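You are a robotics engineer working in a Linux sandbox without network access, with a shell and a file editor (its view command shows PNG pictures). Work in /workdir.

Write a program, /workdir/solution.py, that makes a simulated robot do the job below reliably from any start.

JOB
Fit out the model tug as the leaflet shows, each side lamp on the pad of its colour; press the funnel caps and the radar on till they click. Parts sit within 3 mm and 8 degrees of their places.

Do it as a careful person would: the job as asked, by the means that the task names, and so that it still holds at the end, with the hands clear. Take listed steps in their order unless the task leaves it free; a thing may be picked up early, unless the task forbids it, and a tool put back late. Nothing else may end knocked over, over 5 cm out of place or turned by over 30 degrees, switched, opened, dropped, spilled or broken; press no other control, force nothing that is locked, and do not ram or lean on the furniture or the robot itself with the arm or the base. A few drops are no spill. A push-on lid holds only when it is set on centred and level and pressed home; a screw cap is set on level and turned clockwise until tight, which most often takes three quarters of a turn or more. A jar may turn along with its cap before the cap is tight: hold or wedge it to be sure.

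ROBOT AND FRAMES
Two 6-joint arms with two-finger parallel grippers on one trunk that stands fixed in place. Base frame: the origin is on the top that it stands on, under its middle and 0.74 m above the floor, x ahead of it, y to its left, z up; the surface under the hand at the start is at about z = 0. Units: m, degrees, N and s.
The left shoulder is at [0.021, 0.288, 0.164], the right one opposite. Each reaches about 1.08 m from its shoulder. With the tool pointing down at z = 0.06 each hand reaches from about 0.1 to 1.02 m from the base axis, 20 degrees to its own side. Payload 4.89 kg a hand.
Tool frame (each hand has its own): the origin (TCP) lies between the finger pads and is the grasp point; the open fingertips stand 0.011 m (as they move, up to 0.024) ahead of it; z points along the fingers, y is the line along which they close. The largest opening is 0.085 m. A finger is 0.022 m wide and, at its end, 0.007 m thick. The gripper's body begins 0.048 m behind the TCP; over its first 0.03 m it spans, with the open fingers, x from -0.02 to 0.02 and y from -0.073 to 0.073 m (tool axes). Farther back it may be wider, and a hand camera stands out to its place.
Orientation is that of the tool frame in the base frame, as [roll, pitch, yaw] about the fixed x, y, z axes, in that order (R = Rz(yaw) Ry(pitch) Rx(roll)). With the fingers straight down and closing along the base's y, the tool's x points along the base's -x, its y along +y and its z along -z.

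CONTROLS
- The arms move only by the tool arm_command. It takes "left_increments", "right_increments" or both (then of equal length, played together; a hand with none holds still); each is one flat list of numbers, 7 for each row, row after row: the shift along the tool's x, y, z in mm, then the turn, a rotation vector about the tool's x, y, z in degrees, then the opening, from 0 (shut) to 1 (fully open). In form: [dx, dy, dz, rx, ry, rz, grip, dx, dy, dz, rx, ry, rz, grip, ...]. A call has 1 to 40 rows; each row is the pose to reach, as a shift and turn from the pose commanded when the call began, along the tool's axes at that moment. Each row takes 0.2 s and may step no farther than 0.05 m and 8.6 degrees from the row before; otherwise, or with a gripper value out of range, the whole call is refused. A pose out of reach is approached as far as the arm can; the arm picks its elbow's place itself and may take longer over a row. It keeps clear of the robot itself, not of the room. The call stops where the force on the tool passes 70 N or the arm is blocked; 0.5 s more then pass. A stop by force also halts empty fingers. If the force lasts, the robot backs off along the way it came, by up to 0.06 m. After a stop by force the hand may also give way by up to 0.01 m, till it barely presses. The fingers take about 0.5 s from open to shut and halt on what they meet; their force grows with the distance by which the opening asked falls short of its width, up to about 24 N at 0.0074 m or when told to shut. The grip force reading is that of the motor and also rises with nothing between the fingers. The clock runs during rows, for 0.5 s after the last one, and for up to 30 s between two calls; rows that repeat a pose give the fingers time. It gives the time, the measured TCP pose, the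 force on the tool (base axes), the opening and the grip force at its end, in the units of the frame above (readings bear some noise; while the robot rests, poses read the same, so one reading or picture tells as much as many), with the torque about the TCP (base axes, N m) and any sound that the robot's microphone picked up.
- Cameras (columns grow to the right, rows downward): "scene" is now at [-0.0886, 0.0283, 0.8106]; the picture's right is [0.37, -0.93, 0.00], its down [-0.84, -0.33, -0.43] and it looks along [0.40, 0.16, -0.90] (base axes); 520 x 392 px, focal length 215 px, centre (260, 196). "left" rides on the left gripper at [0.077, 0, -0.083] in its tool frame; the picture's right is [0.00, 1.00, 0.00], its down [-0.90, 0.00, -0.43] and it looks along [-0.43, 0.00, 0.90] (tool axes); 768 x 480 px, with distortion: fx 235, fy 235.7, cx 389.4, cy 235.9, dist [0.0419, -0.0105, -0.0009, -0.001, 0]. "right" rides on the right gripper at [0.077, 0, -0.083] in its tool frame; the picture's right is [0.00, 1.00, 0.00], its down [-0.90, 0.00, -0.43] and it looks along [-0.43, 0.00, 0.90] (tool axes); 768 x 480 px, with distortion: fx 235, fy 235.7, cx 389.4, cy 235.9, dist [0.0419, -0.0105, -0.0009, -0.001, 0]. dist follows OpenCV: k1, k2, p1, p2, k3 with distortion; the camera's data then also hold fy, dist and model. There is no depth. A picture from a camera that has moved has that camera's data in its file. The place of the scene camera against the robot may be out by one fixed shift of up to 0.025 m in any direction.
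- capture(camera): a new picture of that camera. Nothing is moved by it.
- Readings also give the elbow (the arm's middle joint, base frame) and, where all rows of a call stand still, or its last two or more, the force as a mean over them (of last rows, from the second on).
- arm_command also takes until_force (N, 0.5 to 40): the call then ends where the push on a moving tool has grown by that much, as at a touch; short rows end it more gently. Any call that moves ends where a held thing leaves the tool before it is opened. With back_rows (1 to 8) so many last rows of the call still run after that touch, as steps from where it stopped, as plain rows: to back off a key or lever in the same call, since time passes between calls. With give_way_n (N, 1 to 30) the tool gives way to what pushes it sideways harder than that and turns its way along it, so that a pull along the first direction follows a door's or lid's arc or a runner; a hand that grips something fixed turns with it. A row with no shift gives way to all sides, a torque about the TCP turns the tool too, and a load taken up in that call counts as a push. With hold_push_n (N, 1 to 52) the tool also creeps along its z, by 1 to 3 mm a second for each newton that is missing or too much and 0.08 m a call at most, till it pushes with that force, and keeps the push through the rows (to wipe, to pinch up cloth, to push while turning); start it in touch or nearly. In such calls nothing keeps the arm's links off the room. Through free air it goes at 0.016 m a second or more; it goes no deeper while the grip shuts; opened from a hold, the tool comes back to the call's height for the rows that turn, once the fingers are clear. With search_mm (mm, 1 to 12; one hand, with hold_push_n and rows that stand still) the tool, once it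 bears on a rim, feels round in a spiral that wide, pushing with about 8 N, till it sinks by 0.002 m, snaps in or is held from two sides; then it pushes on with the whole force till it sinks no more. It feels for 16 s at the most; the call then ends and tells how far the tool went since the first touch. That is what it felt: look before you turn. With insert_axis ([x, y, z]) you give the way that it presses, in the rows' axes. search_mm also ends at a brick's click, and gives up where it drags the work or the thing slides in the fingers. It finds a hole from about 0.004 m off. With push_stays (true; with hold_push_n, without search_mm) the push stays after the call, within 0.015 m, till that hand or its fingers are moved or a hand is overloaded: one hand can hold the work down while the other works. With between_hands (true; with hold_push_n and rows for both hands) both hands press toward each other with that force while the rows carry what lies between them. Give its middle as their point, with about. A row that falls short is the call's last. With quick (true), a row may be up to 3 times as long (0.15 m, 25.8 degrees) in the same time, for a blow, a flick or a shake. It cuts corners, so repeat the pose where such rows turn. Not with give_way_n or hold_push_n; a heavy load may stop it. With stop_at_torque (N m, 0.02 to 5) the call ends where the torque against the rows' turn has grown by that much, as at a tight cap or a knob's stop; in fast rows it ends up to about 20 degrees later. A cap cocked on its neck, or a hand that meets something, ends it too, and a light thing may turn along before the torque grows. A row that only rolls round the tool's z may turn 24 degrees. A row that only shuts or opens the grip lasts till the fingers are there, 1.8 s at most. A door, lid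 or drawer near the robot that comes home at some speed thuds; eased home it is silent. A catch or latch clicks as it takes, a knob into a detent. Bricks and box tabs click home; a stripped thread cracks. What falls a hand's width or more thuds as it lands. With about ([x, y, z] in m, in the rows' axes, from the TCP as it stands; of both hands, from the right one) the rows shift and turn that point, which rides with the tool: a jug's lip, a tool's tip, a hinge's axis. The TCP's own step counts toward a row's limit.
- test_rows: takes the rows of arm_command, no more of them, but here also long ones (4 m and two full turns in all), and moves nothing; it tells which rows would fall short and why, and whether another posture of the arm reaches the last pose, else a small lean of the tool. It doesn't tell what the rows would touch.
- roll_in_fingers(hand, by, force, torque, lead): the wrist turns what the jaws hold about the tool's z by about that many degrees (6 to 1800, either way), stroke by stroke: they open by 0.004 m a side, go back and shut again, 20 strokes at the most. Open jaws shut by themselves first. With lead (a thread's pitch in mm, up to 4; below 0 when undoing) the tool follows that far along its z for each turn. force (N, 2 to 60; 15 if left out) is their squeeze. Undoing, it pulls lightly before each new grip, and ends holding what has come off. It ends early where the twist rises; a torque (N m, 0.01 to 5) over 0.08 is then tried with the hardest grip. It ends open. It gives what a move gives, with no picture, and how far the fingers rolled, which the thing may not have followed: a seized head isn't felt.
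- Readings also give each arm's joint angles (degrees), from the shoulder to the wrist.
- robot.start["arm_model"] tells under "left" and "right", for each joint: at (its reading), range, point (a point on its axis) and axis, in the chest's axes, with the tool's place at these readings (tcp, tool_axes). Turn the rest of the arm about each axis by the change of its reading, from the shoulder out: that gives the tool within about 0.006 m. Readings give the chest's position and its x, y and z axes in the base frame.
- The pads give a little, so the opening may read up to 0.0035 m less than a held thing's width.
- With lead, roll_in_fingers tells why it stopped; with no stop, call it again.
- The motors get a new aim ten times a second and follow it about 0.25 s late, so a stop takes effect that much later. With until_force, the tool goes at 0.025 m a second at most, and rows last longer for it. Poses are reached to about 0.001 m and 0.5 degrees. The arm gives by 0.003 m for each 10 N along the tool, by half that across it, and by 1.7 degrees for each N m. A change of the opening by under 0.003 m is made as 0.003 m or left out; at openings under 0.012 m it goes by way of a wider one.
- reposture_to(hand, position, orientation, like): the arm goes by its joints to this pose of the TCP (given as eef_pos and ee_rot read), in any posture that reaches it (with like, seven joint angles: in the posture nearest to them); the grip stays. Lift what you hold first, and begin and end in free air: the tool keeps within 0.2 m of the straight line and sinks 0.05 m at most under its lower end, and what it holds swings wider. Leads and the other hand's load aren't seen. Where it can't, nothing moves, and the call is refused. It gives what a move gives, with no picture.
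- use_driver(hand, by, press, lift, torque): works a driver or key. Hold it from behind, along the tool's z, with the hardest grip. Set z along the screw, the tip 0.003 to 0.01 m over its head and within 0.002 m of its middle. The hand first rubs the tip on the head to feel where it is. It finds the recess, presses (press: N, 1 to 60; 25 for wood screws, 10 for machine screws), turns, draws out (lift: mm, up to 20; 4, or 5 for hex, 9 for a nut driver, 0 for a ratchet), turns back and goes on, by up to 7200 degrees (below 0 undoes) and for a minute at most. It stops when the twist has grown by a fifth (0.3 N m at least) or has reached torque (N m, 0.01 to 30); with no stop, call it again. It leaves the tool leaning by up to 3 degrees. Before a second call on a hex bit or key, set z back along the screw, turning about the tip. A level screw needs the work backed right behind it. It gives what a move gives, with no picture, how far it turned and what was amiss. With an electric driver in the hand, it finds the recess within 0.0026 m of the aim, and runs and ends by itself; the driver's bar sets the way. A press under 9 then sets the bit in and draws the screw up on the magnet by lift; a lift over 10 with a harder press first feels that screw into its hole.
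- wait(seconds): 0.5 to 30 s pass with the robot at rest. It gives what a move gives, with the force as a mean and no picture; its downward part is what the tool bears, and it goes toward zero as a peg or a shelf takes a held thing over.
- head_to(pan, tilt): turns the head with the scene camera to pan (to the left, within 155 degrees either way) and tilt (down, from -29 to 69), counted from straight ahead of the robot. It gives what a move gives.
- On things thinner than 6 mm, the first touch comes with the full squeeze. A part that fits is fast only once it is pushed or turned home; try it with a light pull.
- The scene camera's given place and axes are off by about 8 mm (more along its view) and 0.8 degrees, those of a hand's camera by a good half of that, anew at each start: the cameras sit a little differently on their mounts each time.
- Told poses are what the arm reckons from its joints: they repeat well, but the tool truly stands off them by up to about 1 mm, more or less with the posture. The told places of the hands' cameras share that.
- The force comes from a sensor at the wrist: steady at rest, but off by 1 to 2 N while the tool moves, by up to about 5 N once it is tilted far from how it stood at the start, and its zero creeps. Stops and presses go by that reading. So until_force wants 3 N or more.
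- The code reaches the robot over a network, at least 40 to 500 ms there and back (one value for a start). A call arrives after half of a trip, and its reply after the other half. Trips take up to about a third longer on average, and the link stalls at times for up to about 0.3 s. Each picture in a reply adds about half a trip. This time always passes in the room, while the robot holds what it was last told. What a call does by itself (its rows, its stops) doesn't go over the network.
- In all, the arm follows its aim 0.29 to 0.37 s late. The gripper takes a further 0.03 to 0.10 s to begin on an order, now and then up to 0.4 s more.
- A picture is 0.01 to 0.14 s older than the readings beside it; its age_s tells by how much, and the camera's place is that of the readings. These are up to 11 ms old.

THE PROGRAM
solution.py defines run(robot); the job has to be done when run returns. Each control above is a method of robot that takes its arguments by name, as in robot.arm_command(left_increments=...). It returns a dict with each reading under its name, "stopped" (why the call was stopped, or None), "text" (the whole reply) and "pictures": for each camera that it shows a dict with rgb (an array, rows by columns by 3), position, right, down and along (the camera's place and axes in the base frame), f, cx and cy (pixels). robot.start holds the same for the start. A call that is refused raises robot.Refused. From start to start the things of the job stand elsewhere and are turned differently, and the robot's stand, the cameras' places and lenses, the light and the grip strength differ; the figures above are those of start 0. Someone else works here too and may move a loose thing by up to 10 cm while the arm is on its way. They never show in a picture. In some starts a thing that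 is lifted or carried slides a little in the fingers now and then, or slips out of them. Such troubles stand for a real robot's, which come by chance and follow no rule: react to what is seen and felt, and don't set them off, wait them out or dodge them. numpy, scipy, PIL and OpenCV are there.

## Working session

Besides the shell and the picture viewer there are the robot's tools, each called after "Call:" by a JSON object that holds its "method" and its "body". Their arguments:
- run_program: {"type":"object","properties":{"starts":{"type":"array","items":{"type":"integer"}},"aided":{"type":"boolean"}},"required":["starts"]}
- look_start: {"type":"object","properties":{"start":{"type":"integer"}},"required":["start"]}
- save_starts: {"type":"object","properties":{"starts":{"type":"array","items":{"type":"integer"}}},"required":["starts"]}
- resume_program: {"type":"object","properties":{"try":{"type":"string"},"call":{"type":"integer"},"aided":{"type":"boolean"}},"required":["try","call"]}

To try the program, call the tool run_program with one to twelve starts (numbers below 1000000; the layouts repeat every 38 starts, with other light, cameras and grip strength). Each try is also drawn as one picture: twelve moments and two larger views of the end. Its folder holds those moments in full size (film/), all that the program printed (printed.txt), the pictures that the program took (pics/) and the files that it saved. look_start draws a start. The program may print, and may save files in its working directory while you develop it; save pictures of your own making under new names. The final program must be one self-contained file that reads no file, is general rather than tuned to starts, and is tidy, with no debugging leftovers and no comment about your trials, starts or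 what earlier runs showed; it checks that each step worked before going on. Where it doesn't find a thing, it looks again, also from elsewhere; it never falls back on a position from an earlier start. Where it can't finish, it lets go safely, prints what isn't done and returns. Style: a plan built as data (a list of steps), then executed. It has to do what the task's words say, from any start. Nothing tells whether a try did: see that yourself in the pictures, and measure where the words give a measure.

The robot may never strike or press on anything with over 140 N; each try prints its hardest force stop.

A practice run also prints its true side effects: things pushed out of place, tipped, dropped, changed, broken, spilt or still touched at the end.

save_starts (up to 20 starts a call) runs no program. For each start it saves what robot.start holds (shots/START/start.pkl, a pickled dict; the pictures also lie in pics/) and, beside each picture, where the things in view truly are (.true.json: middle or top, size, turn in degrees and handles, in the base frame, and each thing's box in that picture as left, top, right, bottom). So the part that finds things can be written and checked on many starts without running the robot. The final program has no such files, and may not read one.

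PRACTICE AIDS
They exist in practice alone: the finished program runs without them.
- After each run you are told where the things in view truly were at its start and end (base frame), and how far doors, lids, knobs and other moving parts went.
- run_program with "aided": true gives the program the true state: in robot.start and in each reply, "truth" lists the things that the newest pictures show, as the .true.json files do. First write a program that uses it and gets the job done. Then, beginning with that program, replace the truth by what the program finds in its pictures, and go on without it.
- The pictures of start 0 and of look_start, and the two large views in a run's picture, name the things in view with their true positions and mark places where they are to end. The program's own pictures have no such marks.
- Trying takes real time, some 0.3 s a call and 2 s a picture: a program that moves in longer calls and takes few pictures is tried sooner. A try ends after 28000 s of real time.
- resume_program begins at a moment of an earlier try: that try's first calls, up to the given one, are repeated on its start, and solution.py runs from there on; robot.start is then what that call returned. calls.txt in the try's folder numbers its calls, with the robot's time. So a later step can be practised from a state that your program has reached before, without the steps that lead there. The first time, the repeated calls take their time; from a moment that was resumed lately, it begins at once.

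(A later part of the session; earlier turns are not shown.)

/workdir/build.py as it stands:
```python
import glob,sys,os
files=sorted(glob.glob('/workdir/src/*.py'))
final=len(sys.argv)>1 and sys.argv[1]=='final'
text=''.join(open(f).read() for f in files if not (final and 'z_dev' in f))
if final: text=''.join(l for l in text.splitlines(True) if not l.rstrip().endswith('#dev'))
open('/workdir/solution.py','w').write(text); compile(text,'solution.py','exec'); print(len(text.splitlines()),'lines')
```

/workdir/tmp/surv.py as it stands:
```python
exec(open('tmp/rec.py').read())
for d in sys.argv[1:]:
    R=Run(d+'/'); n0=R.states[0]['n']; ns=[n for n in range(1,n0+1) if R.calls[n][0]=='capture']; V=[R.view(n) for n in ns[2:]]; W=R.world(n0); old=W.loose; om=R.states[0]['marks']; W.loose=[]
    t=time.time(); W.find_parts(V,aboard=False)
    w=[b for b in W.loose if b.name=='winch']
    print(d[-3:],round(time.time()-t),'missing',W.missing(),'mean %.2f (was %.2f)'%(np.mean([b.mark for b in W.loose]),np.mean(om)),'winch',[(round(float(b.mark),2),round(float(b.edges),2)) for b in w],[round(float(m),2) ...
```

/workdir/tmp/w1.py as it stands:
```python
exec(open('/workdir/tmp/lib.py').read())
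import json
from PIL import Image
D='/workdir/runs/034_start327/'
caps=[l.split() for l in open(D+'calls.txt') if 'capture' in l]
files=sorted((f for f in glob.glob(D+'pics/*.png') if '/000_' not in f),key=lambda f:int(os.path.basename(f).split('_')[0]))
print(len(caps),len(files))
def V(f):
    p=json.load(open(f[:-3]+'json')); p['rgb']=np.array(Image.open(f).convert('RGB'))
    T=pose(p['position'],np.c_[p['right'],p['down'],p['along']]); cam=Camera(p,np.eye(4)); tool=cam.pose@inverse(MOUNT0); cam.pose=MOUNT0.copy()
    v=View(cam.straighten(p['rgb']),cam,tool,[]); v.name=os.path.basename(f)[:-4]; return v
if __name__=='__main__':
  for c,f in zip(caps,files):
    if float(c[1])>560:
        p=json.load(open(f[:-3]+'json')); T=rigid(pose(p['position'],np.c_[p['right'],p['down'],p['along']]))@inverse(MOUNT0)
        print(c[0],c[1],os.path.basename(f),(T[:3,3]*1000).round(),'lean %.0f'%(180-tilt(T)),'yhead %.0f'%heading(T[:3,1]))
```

```bash
cd /workdir && export OMP_NUM_THREADS=1; timeout 150 python3 tmp/surv.py 033_start316 033_start319 027_start295; python3 build.py final && python3 tmp/unused.py; grep -n -i -E "dev\b|dev\.|debug|trial|start [0-9]|open\(|pickle|truth" solution.py | head; awk 'length>140' solution.py | head; cp solution.py tmp/solution_038.py; diff tmp/solution_034.py solution.py
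```

```text
316 18 missing [] mean 1.09 (was 1.08) winch [(0.88, 0.22)] [0.87] []
319 22 missing [] mean 1.08 (was 1.07) winch [(0.73, 0.23)] [0.73] ['work boat 0.68 0.22 t0 [409. 289.  16.]']
295 30 missing [] mean 1.11 (was 1.10) winch [(0.84, 0.28)] [0.85] []
2122 lines
once: ['run']
likeness_table {'row'}
attrs never read set()
2122 Counter({120: 76, 130: 53, 140: 2})
[]
314,317c314,319
<         """The directions that point up in the poses in which the shape can lie, upright first."""
<         hull, balance = ConvexHull(self.corners), self.skin[:, :3].mean(axis=0)
<         normals, heights = hull.equations[:, :3], -hull.equations[:, :3] @ balance - hull.equations[:, 3]
<         stable = [n for n, h in zip(normals, heights) if np.all(normals @ (h * n) <= heights + 1e-6)]
---
>         """The directions that point up in the poses in which the shape can lie, be it hollow or solid; upright first."""
>         faces, stable = ConvexHull(self.corners).equations, []
>         bulk = np.average([solid.centre for solid in self.solids], axis=0, weights=[solid.hull.volume for solid in self.solids])
>         for balance in (self.skin[:, :3].mean(axis=0), bulk):
>             normals, heights = faces[:, :3], -faces[:, :3] @ balance - faces[:, 3]
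>             stable += [n for n, h in zip(normals, heights) if np.all(normals @ (h * n) <= heights + 1e-6)]
1342a1345
>                "winch": [Grip(ACROSS, 42, (0, 0, 13), 9, 1), Grip(ALONG, 28, (0, 0, 13), 9, 1)],
1391a1395,1399
> def slants(frame):
>     """Attitudes of the tool that close along the frame's y and point against both its x and its z."""
>     return [frame @ tool_down(UP, yaw, sign * lean) for yaw, sign in ((0, 1), (180, -1)) for lean in range(27, 68, 8)]
> 
> 
1519,1521c1527,1531
<         """The move that stands the part upright on a free spot."""
<         grips = GRIPS[part.name] + SPARE_GRIPS.get(part.name, [])
<         return self.move(part, self.grasps(part, grips, FITTING + RIGHTING), self.free_places(part))
---
>         """The move that stands the part upright on a free spot; where none of its grips suits the way it lies, any pinch will do."""
>         grasps = list(self.grasps(part, GRIPS[part.name] + SPARE_GRIPS.get(part.name, []), FITTING + RIGHTING))
>         if not grasps and 45 < tilt(part.pose) < 135:
>             grasps = self.pinches(part, slants(part.pose @ turn("z", heading(part.pose[2, :3]))), np.eye(4))
>         return self.move(part, grasps, self.free_places(part))
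1544,1546c1554,1555
<                 attitudes = [part.pose @ inverse(resting) @ tool_down(UP, yaw, sign * lean)
<                              for yaw, sign in ((0, 1), (180, -1)) for lean in range(27, 68, 8)]
<                 moves.append(self.move(part, self.pinches(part, attitudes, resting), [(cost, T @ resting) for cost, T in places]))
---
>                 grasps = self.pinches(part, slants(part.pose @ inverse(resting)), resting)
>                 moves.append(self.move(part, grasps, [(cost, T @ resting) for cost, T in places]))
```

Call:
{"method": "run_program", "body": {"starts": [365,338,339,340,341,342,343,344,345,346,347,348]}}

```text
start 365: the program ran to its end; ended at 1295 s after 644 calls; force stops 0; side effects: none; picture: runs/038_start365/film.png
truly, at the start (base frame, m): tug hull middle [0.18, 0.07, 0.042], turned 91.0 degrees; deckhouse middle [0.208, 0.339, 0.027], turned -167.0 degrees; wheelhouse middle [0.45, 0.397, 0.027], turned 80.0 degrees; funnel middle [0.118, -0.152, 0.024], turned 156.0 degrees; funnel middle [0.343, -0.325, 0.032], turned 29.0 degrees; wheelhouse roof middle [0.376, 0.189, 0.019], turned -20.0 degrees; mast middle [0.474, -0.302, 0.039], turned -70.0 degrees; red side lamp middle [0.472, -0.169, 0.018], turned -33.0 degrees; towing winch middle [0.362, 0.457, 0.021], turned -95.0 degrees; work boat middle [0.38, 0.301, 0.017], turned 143.0 degrees; capstan middle [0.273, -0.087, 0.021], turned -170.0 degrees; bollard middle [0.368, -0.01, 0.018], turned -85.0 degrees; bollard middle [0.492, -0.208, 0.01], turned 21.0 degrees; bollard middle [0.465, -0.264, 0.018], turned 139.0 degrees; bollard middle [0.493, -0.029, 0.007], turned -119.0 degrees; funnel cap middle [0.201, -0.268, 0.016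], turned 57.0 degrees
truly, at the end (base frame, m): tug hull middle [0.18, 0.07, 0.042], turned 91.0 degrees; deckhouse middle [0.174, 0.092, 0.089], turned 91.0 degrees; wheelhouse middle [0.17, 0.121, 0.117], turned 91.0 degrees; funnel middle [0.185, 0.054, 0.124], turned 120.0 degrees; funnel middle [0.155, 0.053, 0.12], turned 88.0 degrees; wheelhouse roof middle [0.168, 0.122, 0.139], turned 92.0 degrees; mast middle [0.164, 0.102, 0.171], turned 3.0 degrees; searchlight middle [0.165, 0.142, 0.153], turned 92.0 degrees; red side lamp middle [0.145, 0.12, 0.147], turned -62.0 degrees; green side lamp middle [0.187, 0.122, 0.152], turned -11.0 degrees; towing winch middle [0.175, 0.004, 0.086], turned 92.0 degrees; work boat middle [0.177, -0.042, 0.08], turned 91.0 degrees; capstan middle [0.173, 0.21, 0.083], turned -109.0 degrees; bollard middle [0.147, 0.177, 0.077], turned -42.0 degrees; bollard middle [0.199, -0.078, 0.083], turned 51.0 degrees; bollard middle [0.156, -0.078, 0.078], turned -106.0 degrees
The tug is fitted out.

start 338: the program ran to its end; ended at 1278 s after 630 calls; force stops 0; side effects: none; picture: runs/038_start338/film.png
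truly, at the start (base frame, m): tug hull middle [0.249, 0.064, 0.046], turned -89.0 degrees; deckhouse middle [0.405, 0.151, 0.027], turned 40.0 degrees; wheelhouse middle [0.392, 0.268, 0.027], turned 121.0 degrees; funnel middle [0.213, -0.146, 0.032], turned 115.0 degrees; funnel middle [0.261, -0.287, 0.032], turned 124.0 degrees; wheelhouse roof middle [0.276, 0.398, 0.019], turned 64.0 degrees; mast middle [0.314, -0.131, 0.039], turned -63.0 degrees; searchlight middle [0.364, -0.344, 0.013], turned -147.0 degrees; red side lamp middle [0.362, 0.056, 0.018], turned -79.0 degrees; green side lamp middle [0.499, -0.272, 0.01], turned -117.0 degrees; towing winch middle [0.415, 0.353, 0.024], turned -88.0 degrees; work boat middle [0.19, 0.39, 0.017], turned 28.0 degrees; bollard middle [0.445, 0.041, 0.018], turned 24.0 degrees; bollard middle [0.478, -0.101, 0.007], turned 74.0 degrees; bollard middle [0.348, -0.172, 0.018], turned -176.0 degrees; bollard middle [0.334, -0.019, 0.018], turned 165.0 degrees
truly, at the end (base frame, m): tug hull middle [0.249, 0.064, 0.046], turned -89.0 degrees; deckhouse middle [0.249, 0.042, 0.093], turned -89.0 degrees; wheelhouse middle [0.25, 0.012, 0.121], turned -90.0 degrees; funnel middle [0.234, 0.079, 0.126], turned 91.0 degrees; funnel middle [0.264, 0.08, 0.126], turned -138.0 degrees; wheelhouse roof middle [0.25, 0.012, 0.143], turned -90.0 degrees; mast middle [0.251, 0.032, 0.175], turned -3.0 degrees; searchlight middle [0.25, -0.008, 0.157], turned -90.0 degrees; red side lamp middle [0.271, 0.013, 0.154], turned -15.0 degrees; green side lamp middle [0.229, 0.013, 0.154], turned -80.0 degrees; towing winch middle [0.249, 0.13, 0.09], turned -89.0 degrees; work boat middle [0.248, 0.176, 0.083], turned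 -89.0 degrees; capstan middle [0.251, -0.077, 0.087], turned -91.0 degrees; bollard middle [0.277, -0.044, 0.084], turned 29.0 degrees; bollard middle [0.223, -0.045, 0.084], turned 93.0 degrees; bollard middle [0.27, 0.212, 0.084], turned -109.0 degrees
green lamp: the green lamp has shifted in the fingers
radar: the part slipped out of the fingers
The tug is fitted out.

start 339: the program ran to its end; ended at 1260 s after 564 calls; force stops 0; side effects: none; picture: runs/038_start339/film.png
truly, at the start (base frame, m): tug hull middle [0.265, 0.055, 0.046], turned -90.0 degrees; deckhouse middle [0.223, 0.349, 0.027], turned -74.0 degrees; wheelhouse middle [0.325, 0.439, 0.027], turned 166.0 degrees; funnel middle [0.096, -0.048, 0.024], turned 8.0 degrees; funnel middle [0.236, -0.295, 0.032], turned 126.0 degrees; wheelhouse roof middle [0.407, 0.206, 0.019], turned -179.0 degrees; mast middle [0.472, 0.036, 0.039], turned 121.0 degrees; searchlight middle [0.184, -0.343, 0.013], turned -143.0 degrees; red side lamp middle [0.43, -0.17, 0.018], turned -16.0 degrees; green side lamp middle [0.352, -0.291, 0.018], turned -86.0 degrees; towing winch middle [0.474, 0.432, 0.024], turned 140.0 degrees; work boat middle [0.368, 0.316, 0.017], turned 105.0 degrees; capstan middle [0.241, -0.333, 0.021], turned 89.0 degrees; bollard middle [0.425, 0.044, 0.018], turned -89.0 degrees; bollard middle [0.297, -0.189, 0.018], turned 173.0 degrees; bollard middle [0.438, -0.226, 0.018], turned -47.0 degrees
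truly, at the end (base frame, m): tug hull middle [0.265, 0.055, 0.046], turned -90.0 degrees; deckhouse middle [0.265, 0.033, 0.093], turned -90.0 degrees; wheelhouse middle [0.265, 0.004, 0.121], turned -90.0 degrees; funnel middle [0.25, 0.071, 0.126], turned -74.0 degrees; funnel middle [0.28, 0.071, 0.126], turned -167.0 degrees; wheelhouse roof middle [0.266, 0.003, 0.143], turned -89.0 degrees; mast middle [0.266, 0.023, 0.175], turned 41.0 degrees; searchlight middle [0.266, -0.016, 0.157], turned -89.0 degrees; red side lamp middle [0.287, 0.005, 0.154], turned 51.0 degrees; green side lamp middle [0.245, 0.004, 0.154], turned -45.0 degrees; towing winch middle [0.265, 0.121, 0.09], turned 90.0 degrees; work boat middle [0.265, 0.167, 0.083], turned 90.0 degrees; capstan middle [0.265, -0.085, 0.087], turned 89.0 degrees; bollard middle [0.238, -0.053, 0.084], turned -77.0 degrees; bollard middle [0.243, 0.203, 0.084], turned -141.0 degrees; bollard middle [0.287, 0.203, 0.084], turned 9.0 degrees
The tug is fitted out.

start 340: the program ran to its end; ended at 1111 s after 605 calls; force stops 0; side effects: none; picture: runs/038_start340/film.png
truly, at the start (base frame, m): tug hull middle [0.265, 0.105, 0.046], turned -90.0 degrees; deckhouse middle [0.22, 0.421, 0.027], turned -104.0 degrees; wheelhouse middle [0.352, 0.508, 0.024], turned -14.0 degrees; funnel middle [0.105, -0.024, 0.024], turned 6.0 degrees; funnel middle [0.252, -0.279, 0.032], turned -176.0 degrees; wheelhouse roof middle [0.446, 0.211, 0.019], turned 127.0 degrees; mast middle [0.468, -0.127, 0.039], turned 160.0 degrees; searchlight middle [0.376, -0.257, 0.021], turned -137.0 degrees; red side lamp middle [0.357, -0.028, 0.018], turned 21.0 degrees; green side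 lamp middle [0.429, -0.196, 0.018], turned 39.0 degrees; towing winch middle [0.442, 0.35, 0.024], turned -93.0 degrees; work boat middle [0.356, 0.382, 0.017], turned 133.0 degrees; capstan middle [0.254, -0.223, 0.021], turned 178.0 degrees; bollard middle [0.459, 0.107, 0.018], turned -169.0 degrees; bollard middle [0.49, -0.027, 0.007], turned 113.0 degrees; bollard middle [0.376, -0.061, 0.018], turned -156.0 degrees
truly, at the end (base frame, m): tug hull middle [0.265, 0.105, 0.046], turned -90.0 degrees; deckhouse middle [0.265, 0.083, 0.093], turned -90.0 degrees; wheelhouse middle [0.265, 0.053, 0.121], turned -90.0 degrees; funnel middle [0.25, 0.12, 0.126], turned -2.0 degrees; funnel middle [0.28, 0.121, 0.126], turned -134.0 degrees; wheelhouse roof middle [0.265, 0.053, 0.143], turned -90.0 degrees; mast middle [0.265, 0.073, 0.175], turned 131.0 degrees; searchlight middle [0.265, 0.033, 0.157], turned -91.0 degrees; red side lamp middle [0.286, 0.054, 0.154], turned 35.0 degrees; green side lamp middle [0.244, 0.054, 0.154], turned 71.0 degrees; towing winch middle [0.265, 0.171, 0.09], turned 91.0 degrees; work boat middle [0.265, 0.217, 0.083], turned 90.0 degrees; capstan middle [0.265, -0.035, 0.087], turned 160.0 degrees; bollard middle [0.243, 0.253, 0.084], turned -151.0 degrees; bollard middle [0.238, -0.003, 0.084], turned 76.0 degrees; bollard middle [0.287, 0.253, 0.084], turned -162.0 degrees
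deckhouse: the arm fell short
deckhouse: the arm fell short
The tug is fitted out.

start 341: the program ran to its end; ended at 1245 s after 675 calls; force stops 0; side effects: none; picture: runs/038_start341/film.png
truly, at the start (base frame, m): tug hull middle [0.265, -0.045, 0.046], turned -90.0 degrees; deckhouse middle [0.186, 0.293, 0.026], turned 149.0 degrees; wheelhouse middle [0.251, 0.173, 0.027], turned 3.0 degrees; funnel middle [0.159, -0.249, 0.011], turned 90.0 degrees; funnel middle [0.158, -0.335, 0.011], turned 88.0 degrees; wheelhouse roof middle [0.397, 0.069, 0.019], turned 149.0 degrees; mast middle [0.457, -0.277, 0.039], turned 35.0 degrees; searchlight middle [0.49, -0.412, 0.007], turned 89.0 degrees; red side lamp middle [0.383, -0.131, 0.018], turned 63.0 degrees; green side lamp middle [0.504, -0.344, 0.01], turned -160.0 degrees; towing winch middle [0.394, 0.152, 0.024], turned 8.0 degrees; work boat middle [0.328, 0.342, 0.017], turned 175.0 degrees; capstan middle [0.255, -0.407, 0.021], turned 142.0 degrees; bollard middle [0.384, -0.373, 0.018], turned 174.0 degrees; bollard middle [0.404, -0.033, 0.018], turned -82.0 degrees; bollard middle [0.294, -0.332, 0.018], turned -163.0 degrees
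truly, at the end (base frame, m): tug hull middle [0.265, -0.045, 0.046], turned -90.0 degrees; deckhouse middle [0.265, -0.067, 0.093], turned -90.0 degrees; funnel middle [0.28, -0.028, 0.126], turned 59.0 degrees; funnel middle [0.25, -0.028, 0.126], turned -107.0 degrees; wheelhouse roof middle [0.265, -0.097, 0.143], turned -90.0 degrees; mast middle [0.265, -0.077, 0.175], turned 127.0 degrees; searchlight middle [0.265, -0.116, 0.157], turned -90.0 degrees; red side lamp middle [0.285, -0.096, 0.154], turned 47.0 degrees; green side lamp middle [0.244, -0.096, 0.154], turned -168.0 degrees; towing winch middle [0.265, 0.021, 0.09], turned 90.0 degrees; work boat middle [0.265, 0.067, 0.083], turned 90.0 degrees; capstan middle [0.265, -0.185, 0.087], turned 112.0 degrees; bollard middle [0.287, 0.103, 0.084], turned -105.0 degrees; bollard middle [0.292, -0.153, 0.084], turned -92.0 degrees; bollard middle [0.243, 0.103, 0.084], turned -81.0 degrees; bollard middle [0.238, -0.153, 0.084], turned -123.0 degrees
radar: the part slipped out of the fingers
The tug is fitted out.

start 342: the program ran to its end; ended at 1092 s after 574 calls; force stops 0; side effects: none; picture: runs/038_start342/film.png
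truly, at the start (base frame, m): tug hull middle [0.265, 0.105, 0.046], turned -90.0 degrees; wheelhouse middle [0.42, 0.4, 0.027], turned 121.0 degrees; funnel middle [0.144, 0.001, 0.024], turned 57.0 degrees; funnel middle [0.205, -0.274, 0.032], turned 25.0 degrees; wheelhouse roof middle [0.33, 0.349, 0.019], turned -90.0 degrees; mast middle [0.426, -0.08, 0.039], turned 93.0 degrees; red side lamp middle [0.34, 0.041, 0.018], turned 175.0 degrees; green side lamp middle [0.339, -0.195, 0.018], turned 112.0 degrees; towing winch middle [0.461, 0.249, 0.024], turned -68.0 degrees; work boat middle [0.44, 0.322, 0.017], turned 76.0 degrees; capstan middle [0.28, -0.236, 0.021], turned -153.0 degrees; bollard middle [0.492, 0.117, 0.007], turned -71.0 degrees; bollard middle [0.487, -0.085, 0.01], turned 88.0 degrees; bollard middle [0.426, -0.042, 0.018], turned -16.0 degrees; bollard middle [0.391, -0.075, 0.018], turned -32.0 degrees; funnel cap middle [0.229, -0.114, 0.016], turned 134.0 degrees
truly, at the end (base frame, m): tug hull middle [0.265, 0.105, 0.046], turned -90.0 degrees; deckhouse middle [0.265, 0.083, 0.093], turned -90.0 degrees; wheelhouse middle [0.265, 0.054, 0.121], turned -90.0 degrees; funnel middle [0.25, 0.121, 0.126], turned 29.0 degrees; funnel middle [0.28, 0.121, 0.126], turned 49.0 degrees; wheelhouse roof middle [0.265, 0.053, 0.143], turned -90.0 degrees; mast middle [0.265, 0.074, 0.175], turned 53.0 degrees; searchlight middle [0.265, 0.034, 0.157], turned -90.0 degrees; red side lamp middle [0.286, 0.055, 0.154], turned -173.0 degrees; green side lamp middle [0.244, 0.055, 0.154], turned 150.0 degrees; towing winch middle [0.265, 0.171, 0.09], turned -90.0 degrees; work boat middle [0.265, 0.217, 0.083], turned 90.0 degrees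; capstan middle [0.265, -0.035, 0.087], turned -155.0 degrees; bollard middle [0.238, -0.003, 0.084], turned -133.0 degrees; bollard middle [0.287, 0.253, 0.084], turned 164.0 degrees; bollard middle [0.292, -0.003, 0.084], turned -49.0 degrees
The tug is fitted out.

start 343: the program ran to its end; ended at 1170 s after 543 calls; force stops 0; side effects: none; picture: runs/038_start343/film.png
truly, at the start (base frame, m): tug hull middle [0.2, 0.065, 0.046], turned 105.0 degrees; deckhouse middle [0.203, 0.357, 0.027], turned 63.0 degrees; wheelhouse middle [0.477, 0.37, 0.023], turned 63.0 degrees; funnel middle [0.205, -0.216, 0.032], turned -165.0 degrees; funnel middle [0.344, -0.392, 0.032], turned 96.0 degrees; wheelhouse roof middle [0.432, 0.178, 0.019], turned 8.0 degrees; mast middle [0.388, -0.293, 0.039], turned -163.0 degrees; searchlight middle [0.398, -0.385, 0.021], turned -39.0 degrees; red side lamp middle [0.338, -0.142, 0.018], turned 50.0 degrees; green side lamp middle [0.453, -0.084, 0.018], turned -1.0 degrees; towing winch middle [0.361, 0.362, 0.024], turned -17.0 degrees; work boat middle [0.43, 0.289, 0.017], turned 74.0 degrees; bollard middle [0.319, -0.251, 0.018], turned -165.0 degrees; bollard middle [0.404, -0.257, 0.018], turned -8.0 degrees; bollard middle [0.368, -0.18, 0.018], turned -66.0 degrees; bollard middle [0.447, -0.207, 0.018], turned 143.0 degrees
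truly, at the end (base frame, m): tug hull middle [0.2, 0.065, 0.046], turned 105.0 degrees; deckhouse middle [0.195, 0.086, 0.093], turned 105.0 degrees; wheelhouse middle [0.188, 0.115, 0.121], turned 105.0 degrees; funnel middle [0.219, 0.053, 0.126], turned -162.0 degrees; funnel middle [0.19, 0.046, 0.126], turned 176.0 degrees; wheelhouse roof middle [0.188, 0.115, 0.143], turned 105.0 degrees; mast middle [0.193, 0.096, 0.175], turned -51.0 degrees; searchlight middle [0.183, 0.135, 0.157], turned 105.0 degrees; red side lamp middle [0.168, 0.109, 0.154], turned 53.0 degrees; towing winch middle [0.217, 0.002, 0.09], turned 104.0 degrees; work boat middle [0.229, -0.043, 0.083], turned 105.0 degrees; capstan middle [0.164, 0.201, 0.087], turned 140.0 degrees; bollard middle [0.259, -0.072, 0.084], turned -128.0 degrees; bollard middle [0.217, -0.083, 0.084], turned -3.0 degrees; bollard middle [0.199, 0.177, 0.084], turned -23.0 degrees; bollard middle [0.147, 0.163, 0.084], turned -160.0 degrees
The tug is fitted out.

start 344: the program ran to its end; ended at 1110 s after 578 calls; force stops 0; side effects: funnel on the floor; picture: runs/038_start344/film.png
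truly, at the start (base frame, m): tug hull middle [0.265, 0.055, 0.046], turned -90.0 degrees; deckhouse middle [0.229, 0.418, 0.027], turned 71.0 degrees; wheelhouse middle [0.321, 0.285, 0.027], turned -131.0 degrees; funnel middle [0.09, -0.102, 0.024], turned 148.0 degrees; funnel middle [0.491, -0.353, 0.011], turned -140.0 degrees; wheelhouse roof middle [0.421, 0.201, 0.019], turned 29.0 degrees; mast middle [0.463, -0.138, 0.039], turned -140.0 degrees; searchlight middle [0.279, -0.316, 0.021], turned -24.0 degrees; red side lamp middle [0.294, -0.257, 0.018], turned 121.0 degrees; green side lamp middle [0.406, -0.084, 0.018], turned -8.0 degrees; towing winch middle [0.327, 0.456, 0.022], turned 15.0 degrees; work boat middle [0.455, 0.305, 0.017], turned -95.0 degrees; capstan middle [0.224, -0.31, 0.021], turned 85.0 degrees; bollard middle [0.368, 0.071, 0.018], turned 77.0 degrees; bollard middle [0.371, -0.041, 0.018], turned -16.0 degrees; bollard middle [0.371, -0.138, 0.018], turned 162.0 degrees
truly, at the end (base frame, m): tug hull middle [0.265, 0.055, 0.046], turned -90.0 degrees; deckhouse middle [0.265, 0.033, 0.093], turned -90.0 degrees; wheelhouse middle [0.321, 0.285, 0.027], turned -131.0 degrees; funnel middle [0.28, 0.071, 0.126], turned 140.0 degrees; wheelhouse roof middle [0.421, 0.201, 0.019], turned 29.0 degrees; mast middle [0.463, -0.138, 0.039], turned -140.0 degrees; searchlight middle [0.279, -0.316, 0.021], turned -24.0 degrees; green side lamp middle [0.406, -0.084, 0.018], turned -8.0 degrees; towing winch middle [0.265, 0.121, 0.09], turned -90.0 degrees; work boat middle [0.265, 0.167, 0.083], turned -90.0 degrees; capstan middle [0.265, -0.085, 0.087], turned 121.0 degrees; bollard middle [0.238, -0.053, 0.084], turned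 90.0 degrees; bollard middle [0.292, -0.053, 0.084], turned -7.0 degrees; bollard middle [0.243, 0.203, 0.084], turned -154.0 degrees; bollard middle [0.287, 0.203, 0.084], turned 125.0 degrees; funnel cap middle [0.374, -0.312, 0.016], turned 82.0 degrees
deckhouse: the part slipped out of the fingers
deckhouse: the arm fell short
funnel: the part slipped out of the fingers
funnel: no funnel is to be seen
funnel: no funnel is to be seen
funnel: no funnel is to be seen
funnel: no funnel is to be seen
funnel: no funnel is to be seen
funnel: no funnel is to be seen
Not done: funnel, wheelhouse, funnel cap, funnel cap, roof, searchlight, green lamp, red lamp, mast, radar

start 345: the program ran to its end; ended at 1152 s after 603 calls; force stops 0; side effects: none; picture: runs/038_start345/film.png
truly, at the start (base frame, m): tug hull middle [0.207, 0.023, 0.044], turned -121.0 degrees; wheelhouse middle [0.215, 0.246, 0.027], turned -174.0 degrees; funnel middle [0.227, -0.177, 0.032], turned -90.0 degrees; funnel middle [0.265, -0.289, 0.032], turned 169.0 degrees; wheelhouse roof middle [0.432, 0.197, 0.019], turned 155.0 degrees; mast middle [0.42, -0.26, 0.039], turned 146.0 degrees; red side lamp middle [0.472, -0.263, 0.018], turned 177.0 degrees; green side lamp middle [0.462, -0.081, 0.018], turned 100.0 degrees; towing winch middle [0.339, 0.44, 0.024], turned -19.0 degrees; work boat middle [0.436, 0.454, 0.015], turned -26.0 degrees; bollard middle [0.373, -0.109, 0.018], turned -156.0 degrees; bollard middle [0.371, 0.058, 0.018], turned -68.0 degrees; bollard middle [0.461, -0.231, 0.018], turned -4.0 degrees; bollard middle [0.451, 0.089, 0.018], turned 150.0 degrees; funnel cap middle [0.22, -0.221, 0.016], turned -101.0 degrees; funnel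 cap middle [0.377, -0.344, 0.012], turned 64.0 degrees
truly, at the end (base frame, m): tug hull middle [0.207, 0.023, 0.044], turned -121.0 degrees; deckhouse middle [0.193, 0.004, 0.091], turned -121.0 degrees; funnel middle [0.223, 0.029, 0.125], turned -68.0 degrees; funnel middle [0.198, 0.045, 0.124], turned -180.0 degrees; wheelhouse roof middle [0.175, -0.021, 0.14], turned -122.0 degrees; mast middle [0.184, -0.004, 0.173], turned 72.0 degrees; searchlight middle [0.164, -0.038, 0.154], turned -121.0 degrees; red side lamp middle [0.193, -0.031, 0.152], turned 101.0 degrees; green side lamp middle [0.157, -0.009, 0.15], turned 96.0 degrees; towing winch middle [0.238, 0.08, 0.09], turned -121.0 degrees; work boat middle [0.262, 0.12, 0.085], turned -121.0 degrees; capstan middle [0.133, -0.097, 0.081], turned 141.0 degrees; bollard middle [0.261, 0.162, 0.086], turned -126.0 degrees; bollard middle [0.172, -0.083, 0.081], turned -66.0 degrees; bollard middle [0.299, 0.139, 0.088], turned -14.0 degrees; bollard middle [0.126, -0.055, 0.078], turned 167.0 degrees
The tug is fitted out.

start 346: the program ran to its end; ended at 1282 s after 594 calls; force stops 0; side effects: none; picture: runs/038_start346/film.png
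truly, at the start (base frame, m): tug hull middle [0.265, 0.055, 0.046], turned -90.0 degrees; deckhouse middle [0.189, 0.318, 0.026], turned 10.0 degrees; wheelhouse middle [0.444, 0.238, 0.027], turned 127.0 degrees; funnel middle [0.127, -0.018, 0.024], turned 17.0 degrees; funnel middle [0.476, -0.365, 0.011], turned 4.0 degrees; wheelhouse roof middle [0.453, 0.45, 0.018], turned 135.0 degrees; mast middle [0.404, 0.099, 0.039], turned -128.0 degrees; searchlight middle [0.382, -0.343, 0.013], turned -13.0 degrees; red side lamp middle [0.342, -0.133, 0.018], turned 47.0 degrees; green side lamp middle [0.329, -0.238, 0.018], turned -12.0 degrees; towing winch middle [0.222, 0.401, 0.024], turned 68.0 degrees; work boat middle [0.354, 0.191, 0.017], turned 161.0 degrees; capstan middle [0.33, -0.349, 0.01], turned -144.0 degrees; bollard middle [0.362, -0.08, 0.018], turned 69.0 degrees; bollard middle [0.448, -0.035, 0.018], turned 56.0 degrees; bollard middle [0.486, -0.296, 0.007], turned 72.0 degrees
truly, at the end (base frame, m): tug hull middle [0.265, 0.055, 0.046], turned -90.0 degrees; deckhouse middle [0.265, 0.033, 0.093], turned -90.0 degrees; wheelhouse middle [0.266, 0.003, 0.121], turned -90.0 degrees; funnel middle [0.28, 0.071, 0.126], turned 64.0 degrees; funnel middle [0.25, 0.07, 0.126], turned -152.0 degrees; wheelhouse roof middle [0.266, 0.003, 0.143], turned -90.0 degrees; mast middle [0.266, 0.023, 0.175], turned -165.0 degrees; searchlight middle [0.265, -0.017, 0.157], turned -91.0 degrees; red side lamp middle [0.287, 0.003, 0.154], turned 117.0 degrees; green side lamp middle [0.245, 0.004, 0.154], turned 29.0 degrees; towing winch middle [0.265, 0.121, 0.09], turned -89.0 degrees; work boat middle [0.265, 0.167, 0.083], turned 90.0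 degrees; capstan middle [0.265, -0.085, 0.087], turned -22.0 degrees; bollard middle [0.243, 0.203, 0.084], turned 101.0 degrees; bollard middle [0.292, -0.053, 0.084], turned 72.0 degrees; bollard middle [0.238, -0.053, 0.084], turned 37.0 degrees
The tug is fitted out.

start 347: the program ran to its end; ended at 1107 s after 595 calls; force stops 0; side effects: none; picture: runs/038_start347/film.png
truly, at the start (base frame, m): tug hull middle [0.265, 0.055, 0.046], turned -90.0 degrees; deckhouse middle [0.314, 0.333, 0.027], turned -86.0 degrees; wheelhouse middle [0.459, 0.264, 0.027], turned 13.0 degrees; funnel middle [0.211, -0.153, 0.032], turned 107.0 degrees; funnel middle [0.301, -0.378, 0.011], turned 0.0 degrees; wheelhouse roof middle [0.432, 0.338, 0.019], turned 179.0 degrees; mast middle [0.345, 0.067, 0.039], turned -115.0 degrees; searchlight middle [0.339, -0.346, 0.013], turned -65.0 degrees; red side lamp middle [0.465, -0.124, 0.018], turned -21.0 degrees; green side lamp middle [0.506, -0.246, 0.01], turned -30.0 degrees; towing winch middle [0.486, 0.458, 0.02], turned -145.0 degrees; work boat middle [0.378, 0.193, 0.017], turned -29.0 degrees; capstan middle [0.436, -0.33, 0.021], turned 106.0 degrees; bollard middle [0.37, -0.297, 0.018], turned -1.0 degrees; bollard middle [0.439, -0.04, 0.018], turned 16.0 degrees; bollard middle [0.494, -0.304, 0.007], turned -89.0 degrees
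truly, at the end (base frame, m): tug hull middle [0.265, 0.055, 0.046], turned -90.0 degrees; deckhouse middle [0.265, 0.033, 0.093], turned -90.0 degrees; wheelhouse middle [0.265, 0.004, 0.121], turned -90.0 degrees; funnel middle [0.28, 0.071, 0.126], turned 146.0 degrees; funnel middle [0.25, 0.071, 0.126], turned -62.0 degrees; wheelhouse roof middle [0.265, 0.004, 0.143], turned -90.0 degrees; mast middle [0.265, 0.024, 0.175], turned -18.0 degrees; searchlight middle [0.265, -0.016, 0.157], turned -90.0 degrees; red side lamp middle [0.286, 0.005, 0.154], turned -27.0 degrees; green side lamp middle [0.244, 0.005, 0.154], turned -114.0 degrees; towing winch middle [0.265, 0.121, 0.09], turned 90.0 degrees; work boat middle [0.265, 0.167, 0.083], turned -90.0 degrees; capstan middle [0.265, -0.085, 0.087], turned 126.0 degrees; bollard middle [0.287, 0.203, 0.084], turned 80.0 degrees; bollard middle [0.292, -0.053, 0.084], turned 30.0 degrees; bollard middle [0.238, -0.053, 0.084], turned -161.0 degrees
The tug is fitted out.

start 348: the program ran to its end; ended at 1153 s after 597 calls; force stops 0; side effects: none; picture: runs/038_start348/film.png
truly, at the start (base frame, m): tug hull middle [0.209, 0.042, 0.044], turned 123.0 degrees; deckhouse middle [0.21, 0.322, 0.027], turned -163.0 degrees; wheelhouse middle [0.225, 0.458, 0.024], turned 177.0 degrees; funnel middle [0.227, -0.177, 0.032], turned -90.0 degrees; funnel middle [0.196, -0.233, 0.032], turned -145.0 degrees; wheelhouse roof middle [0.417, 0.205, 0.019], turned -179.0 degrees; mast middle [0.387, 0.128, 0.039], turned -103.0 degrees; searchlight middle [0.175, -0.313, 0.007], turned 176.0 degrees; red side lamp middle [0.484, 0.033, 0.01], turned -58.0 degrees; green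 side lamp middle [0.447, -0.304, 0.018], turned -157.0 degrees; towing winch middle [0.348, 0.424, 0.024], turned 4.0 degrees; work boat middle [0.453, 0.34, 0.017], turned -114.0 degrees; capstan middle [0.388, -0.325, 0.021], turned 163.0 degrees; bollard middle [0.306, -0.199, 0.018], turned -169.0 degrees; bollard middle [0.492, -0.139, 0.007], turned -89.0 degrees; bollard middle [0.38, -0.192, 0.018], turned -174.0 degrees
truly, at the end (base frame, m): tug hull middle [0.209, 0.042, 0.044], turned 123.0 degrees; deckhouse middle [0.195, 0.06, 0.091], turned 123.0 degrees; funnel middle [0.227, 0.037, 0.125], turned -75.0 degrees; funnel middle [0.202, 0.02, 0.124], turned -114.0 degrees; wheelhouse roof middle [0.177, 0.086, 0.14], turned 123.0 degrees; mast middle [0.187, 0.069, 0.173], turned -134.0 degrees; searchlight middle [0.165, 0.102, 0.154], turned 122.0 degrees; red side lamp middle [0.16, 0.073, 0.151], turned 173.0 degrees; towing winch middle [0.243, -0.013, 0.09], turned -57.0 degrees; work boat middle [0.269, -0.052, 0.085], turned -57.0 degrees; capstan middle [0.13, 0.159, 0.082], turned -141.0 degrees; bollard middle [0.27, -0.094, 0.085], turned -163.0 degrees; bollard middle [0.17, 0.147, 0.081], turned 34.0 degrees; bollard middle [0.307, -0.07, 0.087], turned -153.0 degrees; bollard middle [0.125, 0.118, 0.079], turned -157.0 degrees; funnel cap middle [0.226, 0.037, 0.15], turned 145.0 degrees
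The tug is fitted out.
```

View /workdir/runs/038_start344/film.png

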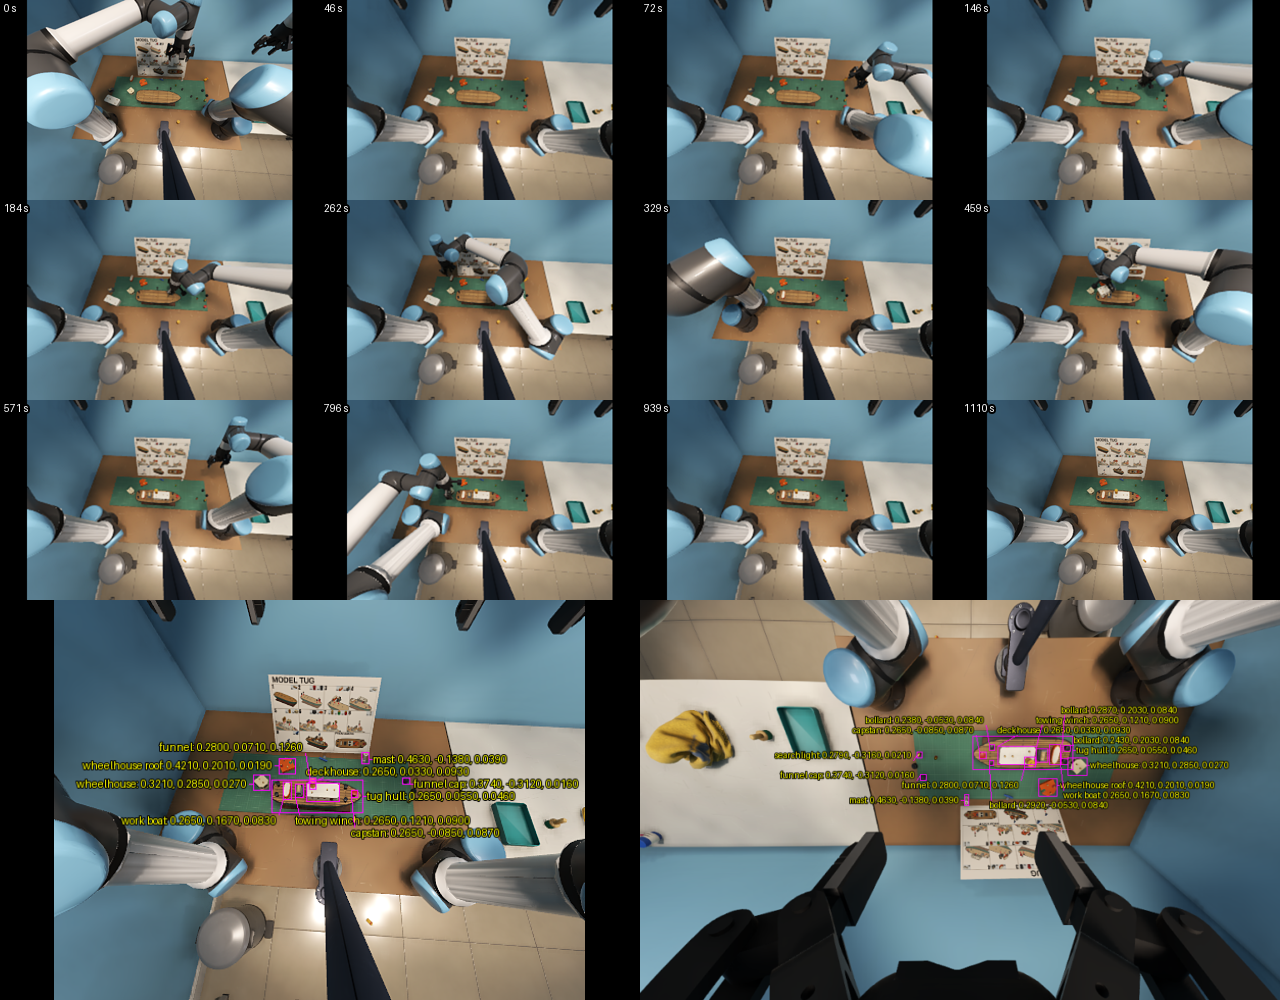

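View /workdir/runs/038_start348/film.png

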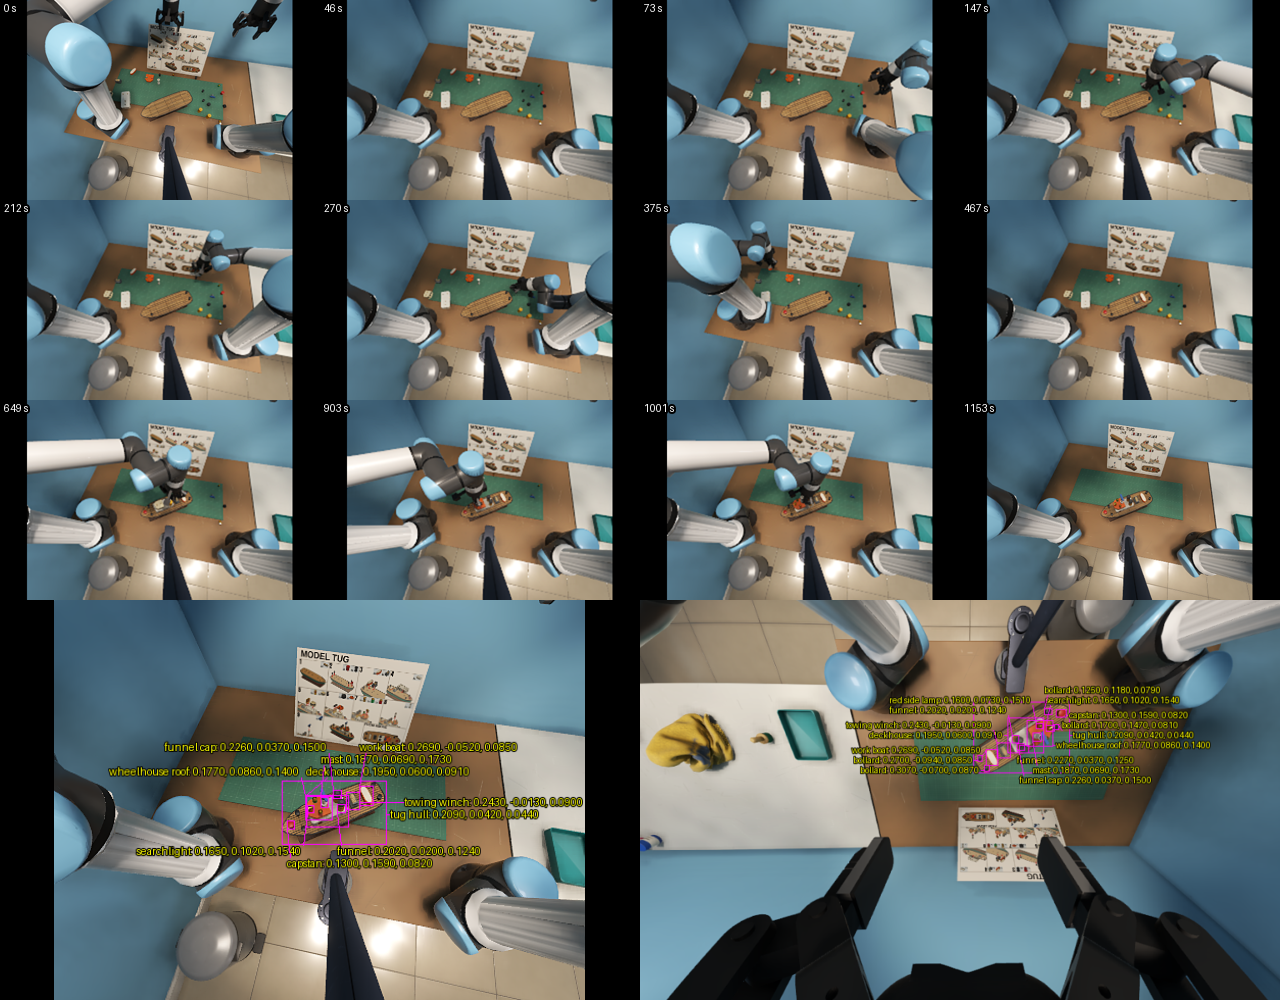

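```bash
cd /workdir && export OMP_NUM_THREADS=1; cmp solution.py tmp/solution_038.py && echo same; sed -e 's#034_start327#038_start344#' -e 's/float(c\[1\])>560/250<float(c[1])<620/' tmp/w1.py > tmp/w5.py; python3 tmp/w5.py
```

```text
same
223 223
139 255.9 164_right.png [468. 315.  93.] lean 12 yhead -60
143 265.3 169_right.png [453. 305.  90.] lean 1 yhead 85
147 271.1 173_right.png [454. 305.  34.] lean 1 yhead 85
150 276.3 177_right.png [263. 168. 156.] lean 0 yhead 90
152 278.4 179_right.png [263. 168. 118.] lean 0 yhead 90
158 288.2 185_right.png [264. 168. 155.] lean 1 yhead 90
160 292.5 188_right.png [309. 454.  95.] lean 12 yhead 90
162 296.4 190_right.png [329. 439.  94.] lean 12 yhead -180
164 301.2 192_right.png [321. 456.  97.] lean 5 yhead -60
172 322.1 201_left.png [321. 474.  90.] lean 15 yhead 106
176 328.6 206_left.png [326. 459.  31.] lean 15 yhead 106
179 335.7 209_left.png [266. 122. 155.] lean 1 yhead 0
181 337.9 211_left.png [266. 122. 117.] lean 1 yhead 0
187 348.1 218_left.png [265. 121. 155.] lean 1 yhead 0
189 352.1 220_left.png [243. 388.  88.] lean 25 yhead 30
193 365.3 225_left.png [236. 426.  96.] lean 12 yhead -60
199 383.2 231_right.png [239. 404. 100.] lean 12 yhead -150
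202 389.1 235_right.png [236. 440.  89.] lean 12 yhead 161
206 395.4 239_right.png [236. 440.  32.] lean 12 yhead 161
212 404.2 245_right.png [235. 418. 102.] lean 5 yhead 120
215 410.1 249_right.png [240. 404. 100.] lean 12 yhead -150
217 413.2 251_right.png [246. 420. 100.] lean 12 yhead -90
221 421.6 255_right.png [228. 424.  89.] lean 0 yhead 159
225 429.2 259_right.png [234. 424. 102.] lean 5 yhead 120
228 435.1 263_right.png [239. 410. 100.] lean 12 yhead -150
230 438.2 265_right.png [246. 427. 100.] lean 12 yhead -90
234 446.5 269_right.png [237. 445.  89.] lean 12 yhead 159
238 452.7 273_right.png [237. 446.  31.] lean 12 yhead 159
242 461.7 278_right.png [264.  11. 154.] lean 12 yhead 0
244 463.8 280_right.png [264.  12. 114.] lean 12 yhead 0
250 473.6 286_right.png [265.  10. 154.] lean 12 yhead 0
254 481.7 290_right.png [  90. -102.  105.] lean 0 yhead 143
259 488.8 296_right.png [  89. -102.   36.] lean 0 yhead 143
262 494.1 299_right.png [280.  70. 205.] lean 1 yhead 135
264 496.6 301_right.png [279.  69. 155.] lean 0 yhead 135
270 506.4 307_right.png [279.  70. 206.] lean 0 yhead 135
273 513.1 311_right.png [ 497. -352.   86.] lean 5 yhead 120
275 517.0 313_right.png [ 480. -339.   84.] lean 12 yhead 30
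277 521.0 315_right.png [ 505. -342.   84.] lean 12 yhead -60
282 533.7 320_right.png [ 496. -359.   80.] lean 43 yhead -140
286 539.6 325_right.png [ 497. -359.   25.] lean 43 yhead -140
293 553.1 332_right.png [ 459. -250.  101.] lean 25 yhead 90
295 555.5 334_right.png [ 411. -251.  106.] lean 12 yhead 90
297 559.4 336_right.png [ 431. -266.  105.] lean 12 yhead 180
299 563.7 338_right.png [ 204. -113.  205.] lean 10 yhead 98
301 565.9 340_right.png [ 348. -120.  168.] lean 5 yhead 112
303 567.8 342_right.png [428. -67. 144.] lean 15 yhead 115
305 571.0 345_right.png [ 482. -352.  183.] lean 10 yhead 97
307 573.3 347_right.png [ 310. -371.  140.] lean 25 yhead 71
309 577.2 349_right.png [ 356. -271.  166.] lean 10 yhead 163
311 580.2 351_right.png [325. -13. 155.] lean 10 yhead 168
313 584.7 353_right.png [ 400. -325.  147.] lean 10 yhead 50
315 587.0 355_right.png [ 290. -221.  166.] lean 5 yhead 47
318 596.3 358_left.png [225.  47. 153.] lean 10 yhead 69
320 599.7 360_left.png [378.  66. 153.] lean 5 yhead 66
322 602.0 363_left.png [443. 110. 170.] lean 15 yhead 95
324 605.0 365_left.png [492. 375. 175.] lean 10 yhead 112
326 607.3 367_left.png [332. 345. 166.] lean 25 yhead 91
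328 611.0 369_left.png [317. 262. 172.] lean 10 yhead 5
330 613.8 371_left.png [290.  41. 171.] lean 10 yhead -9
```

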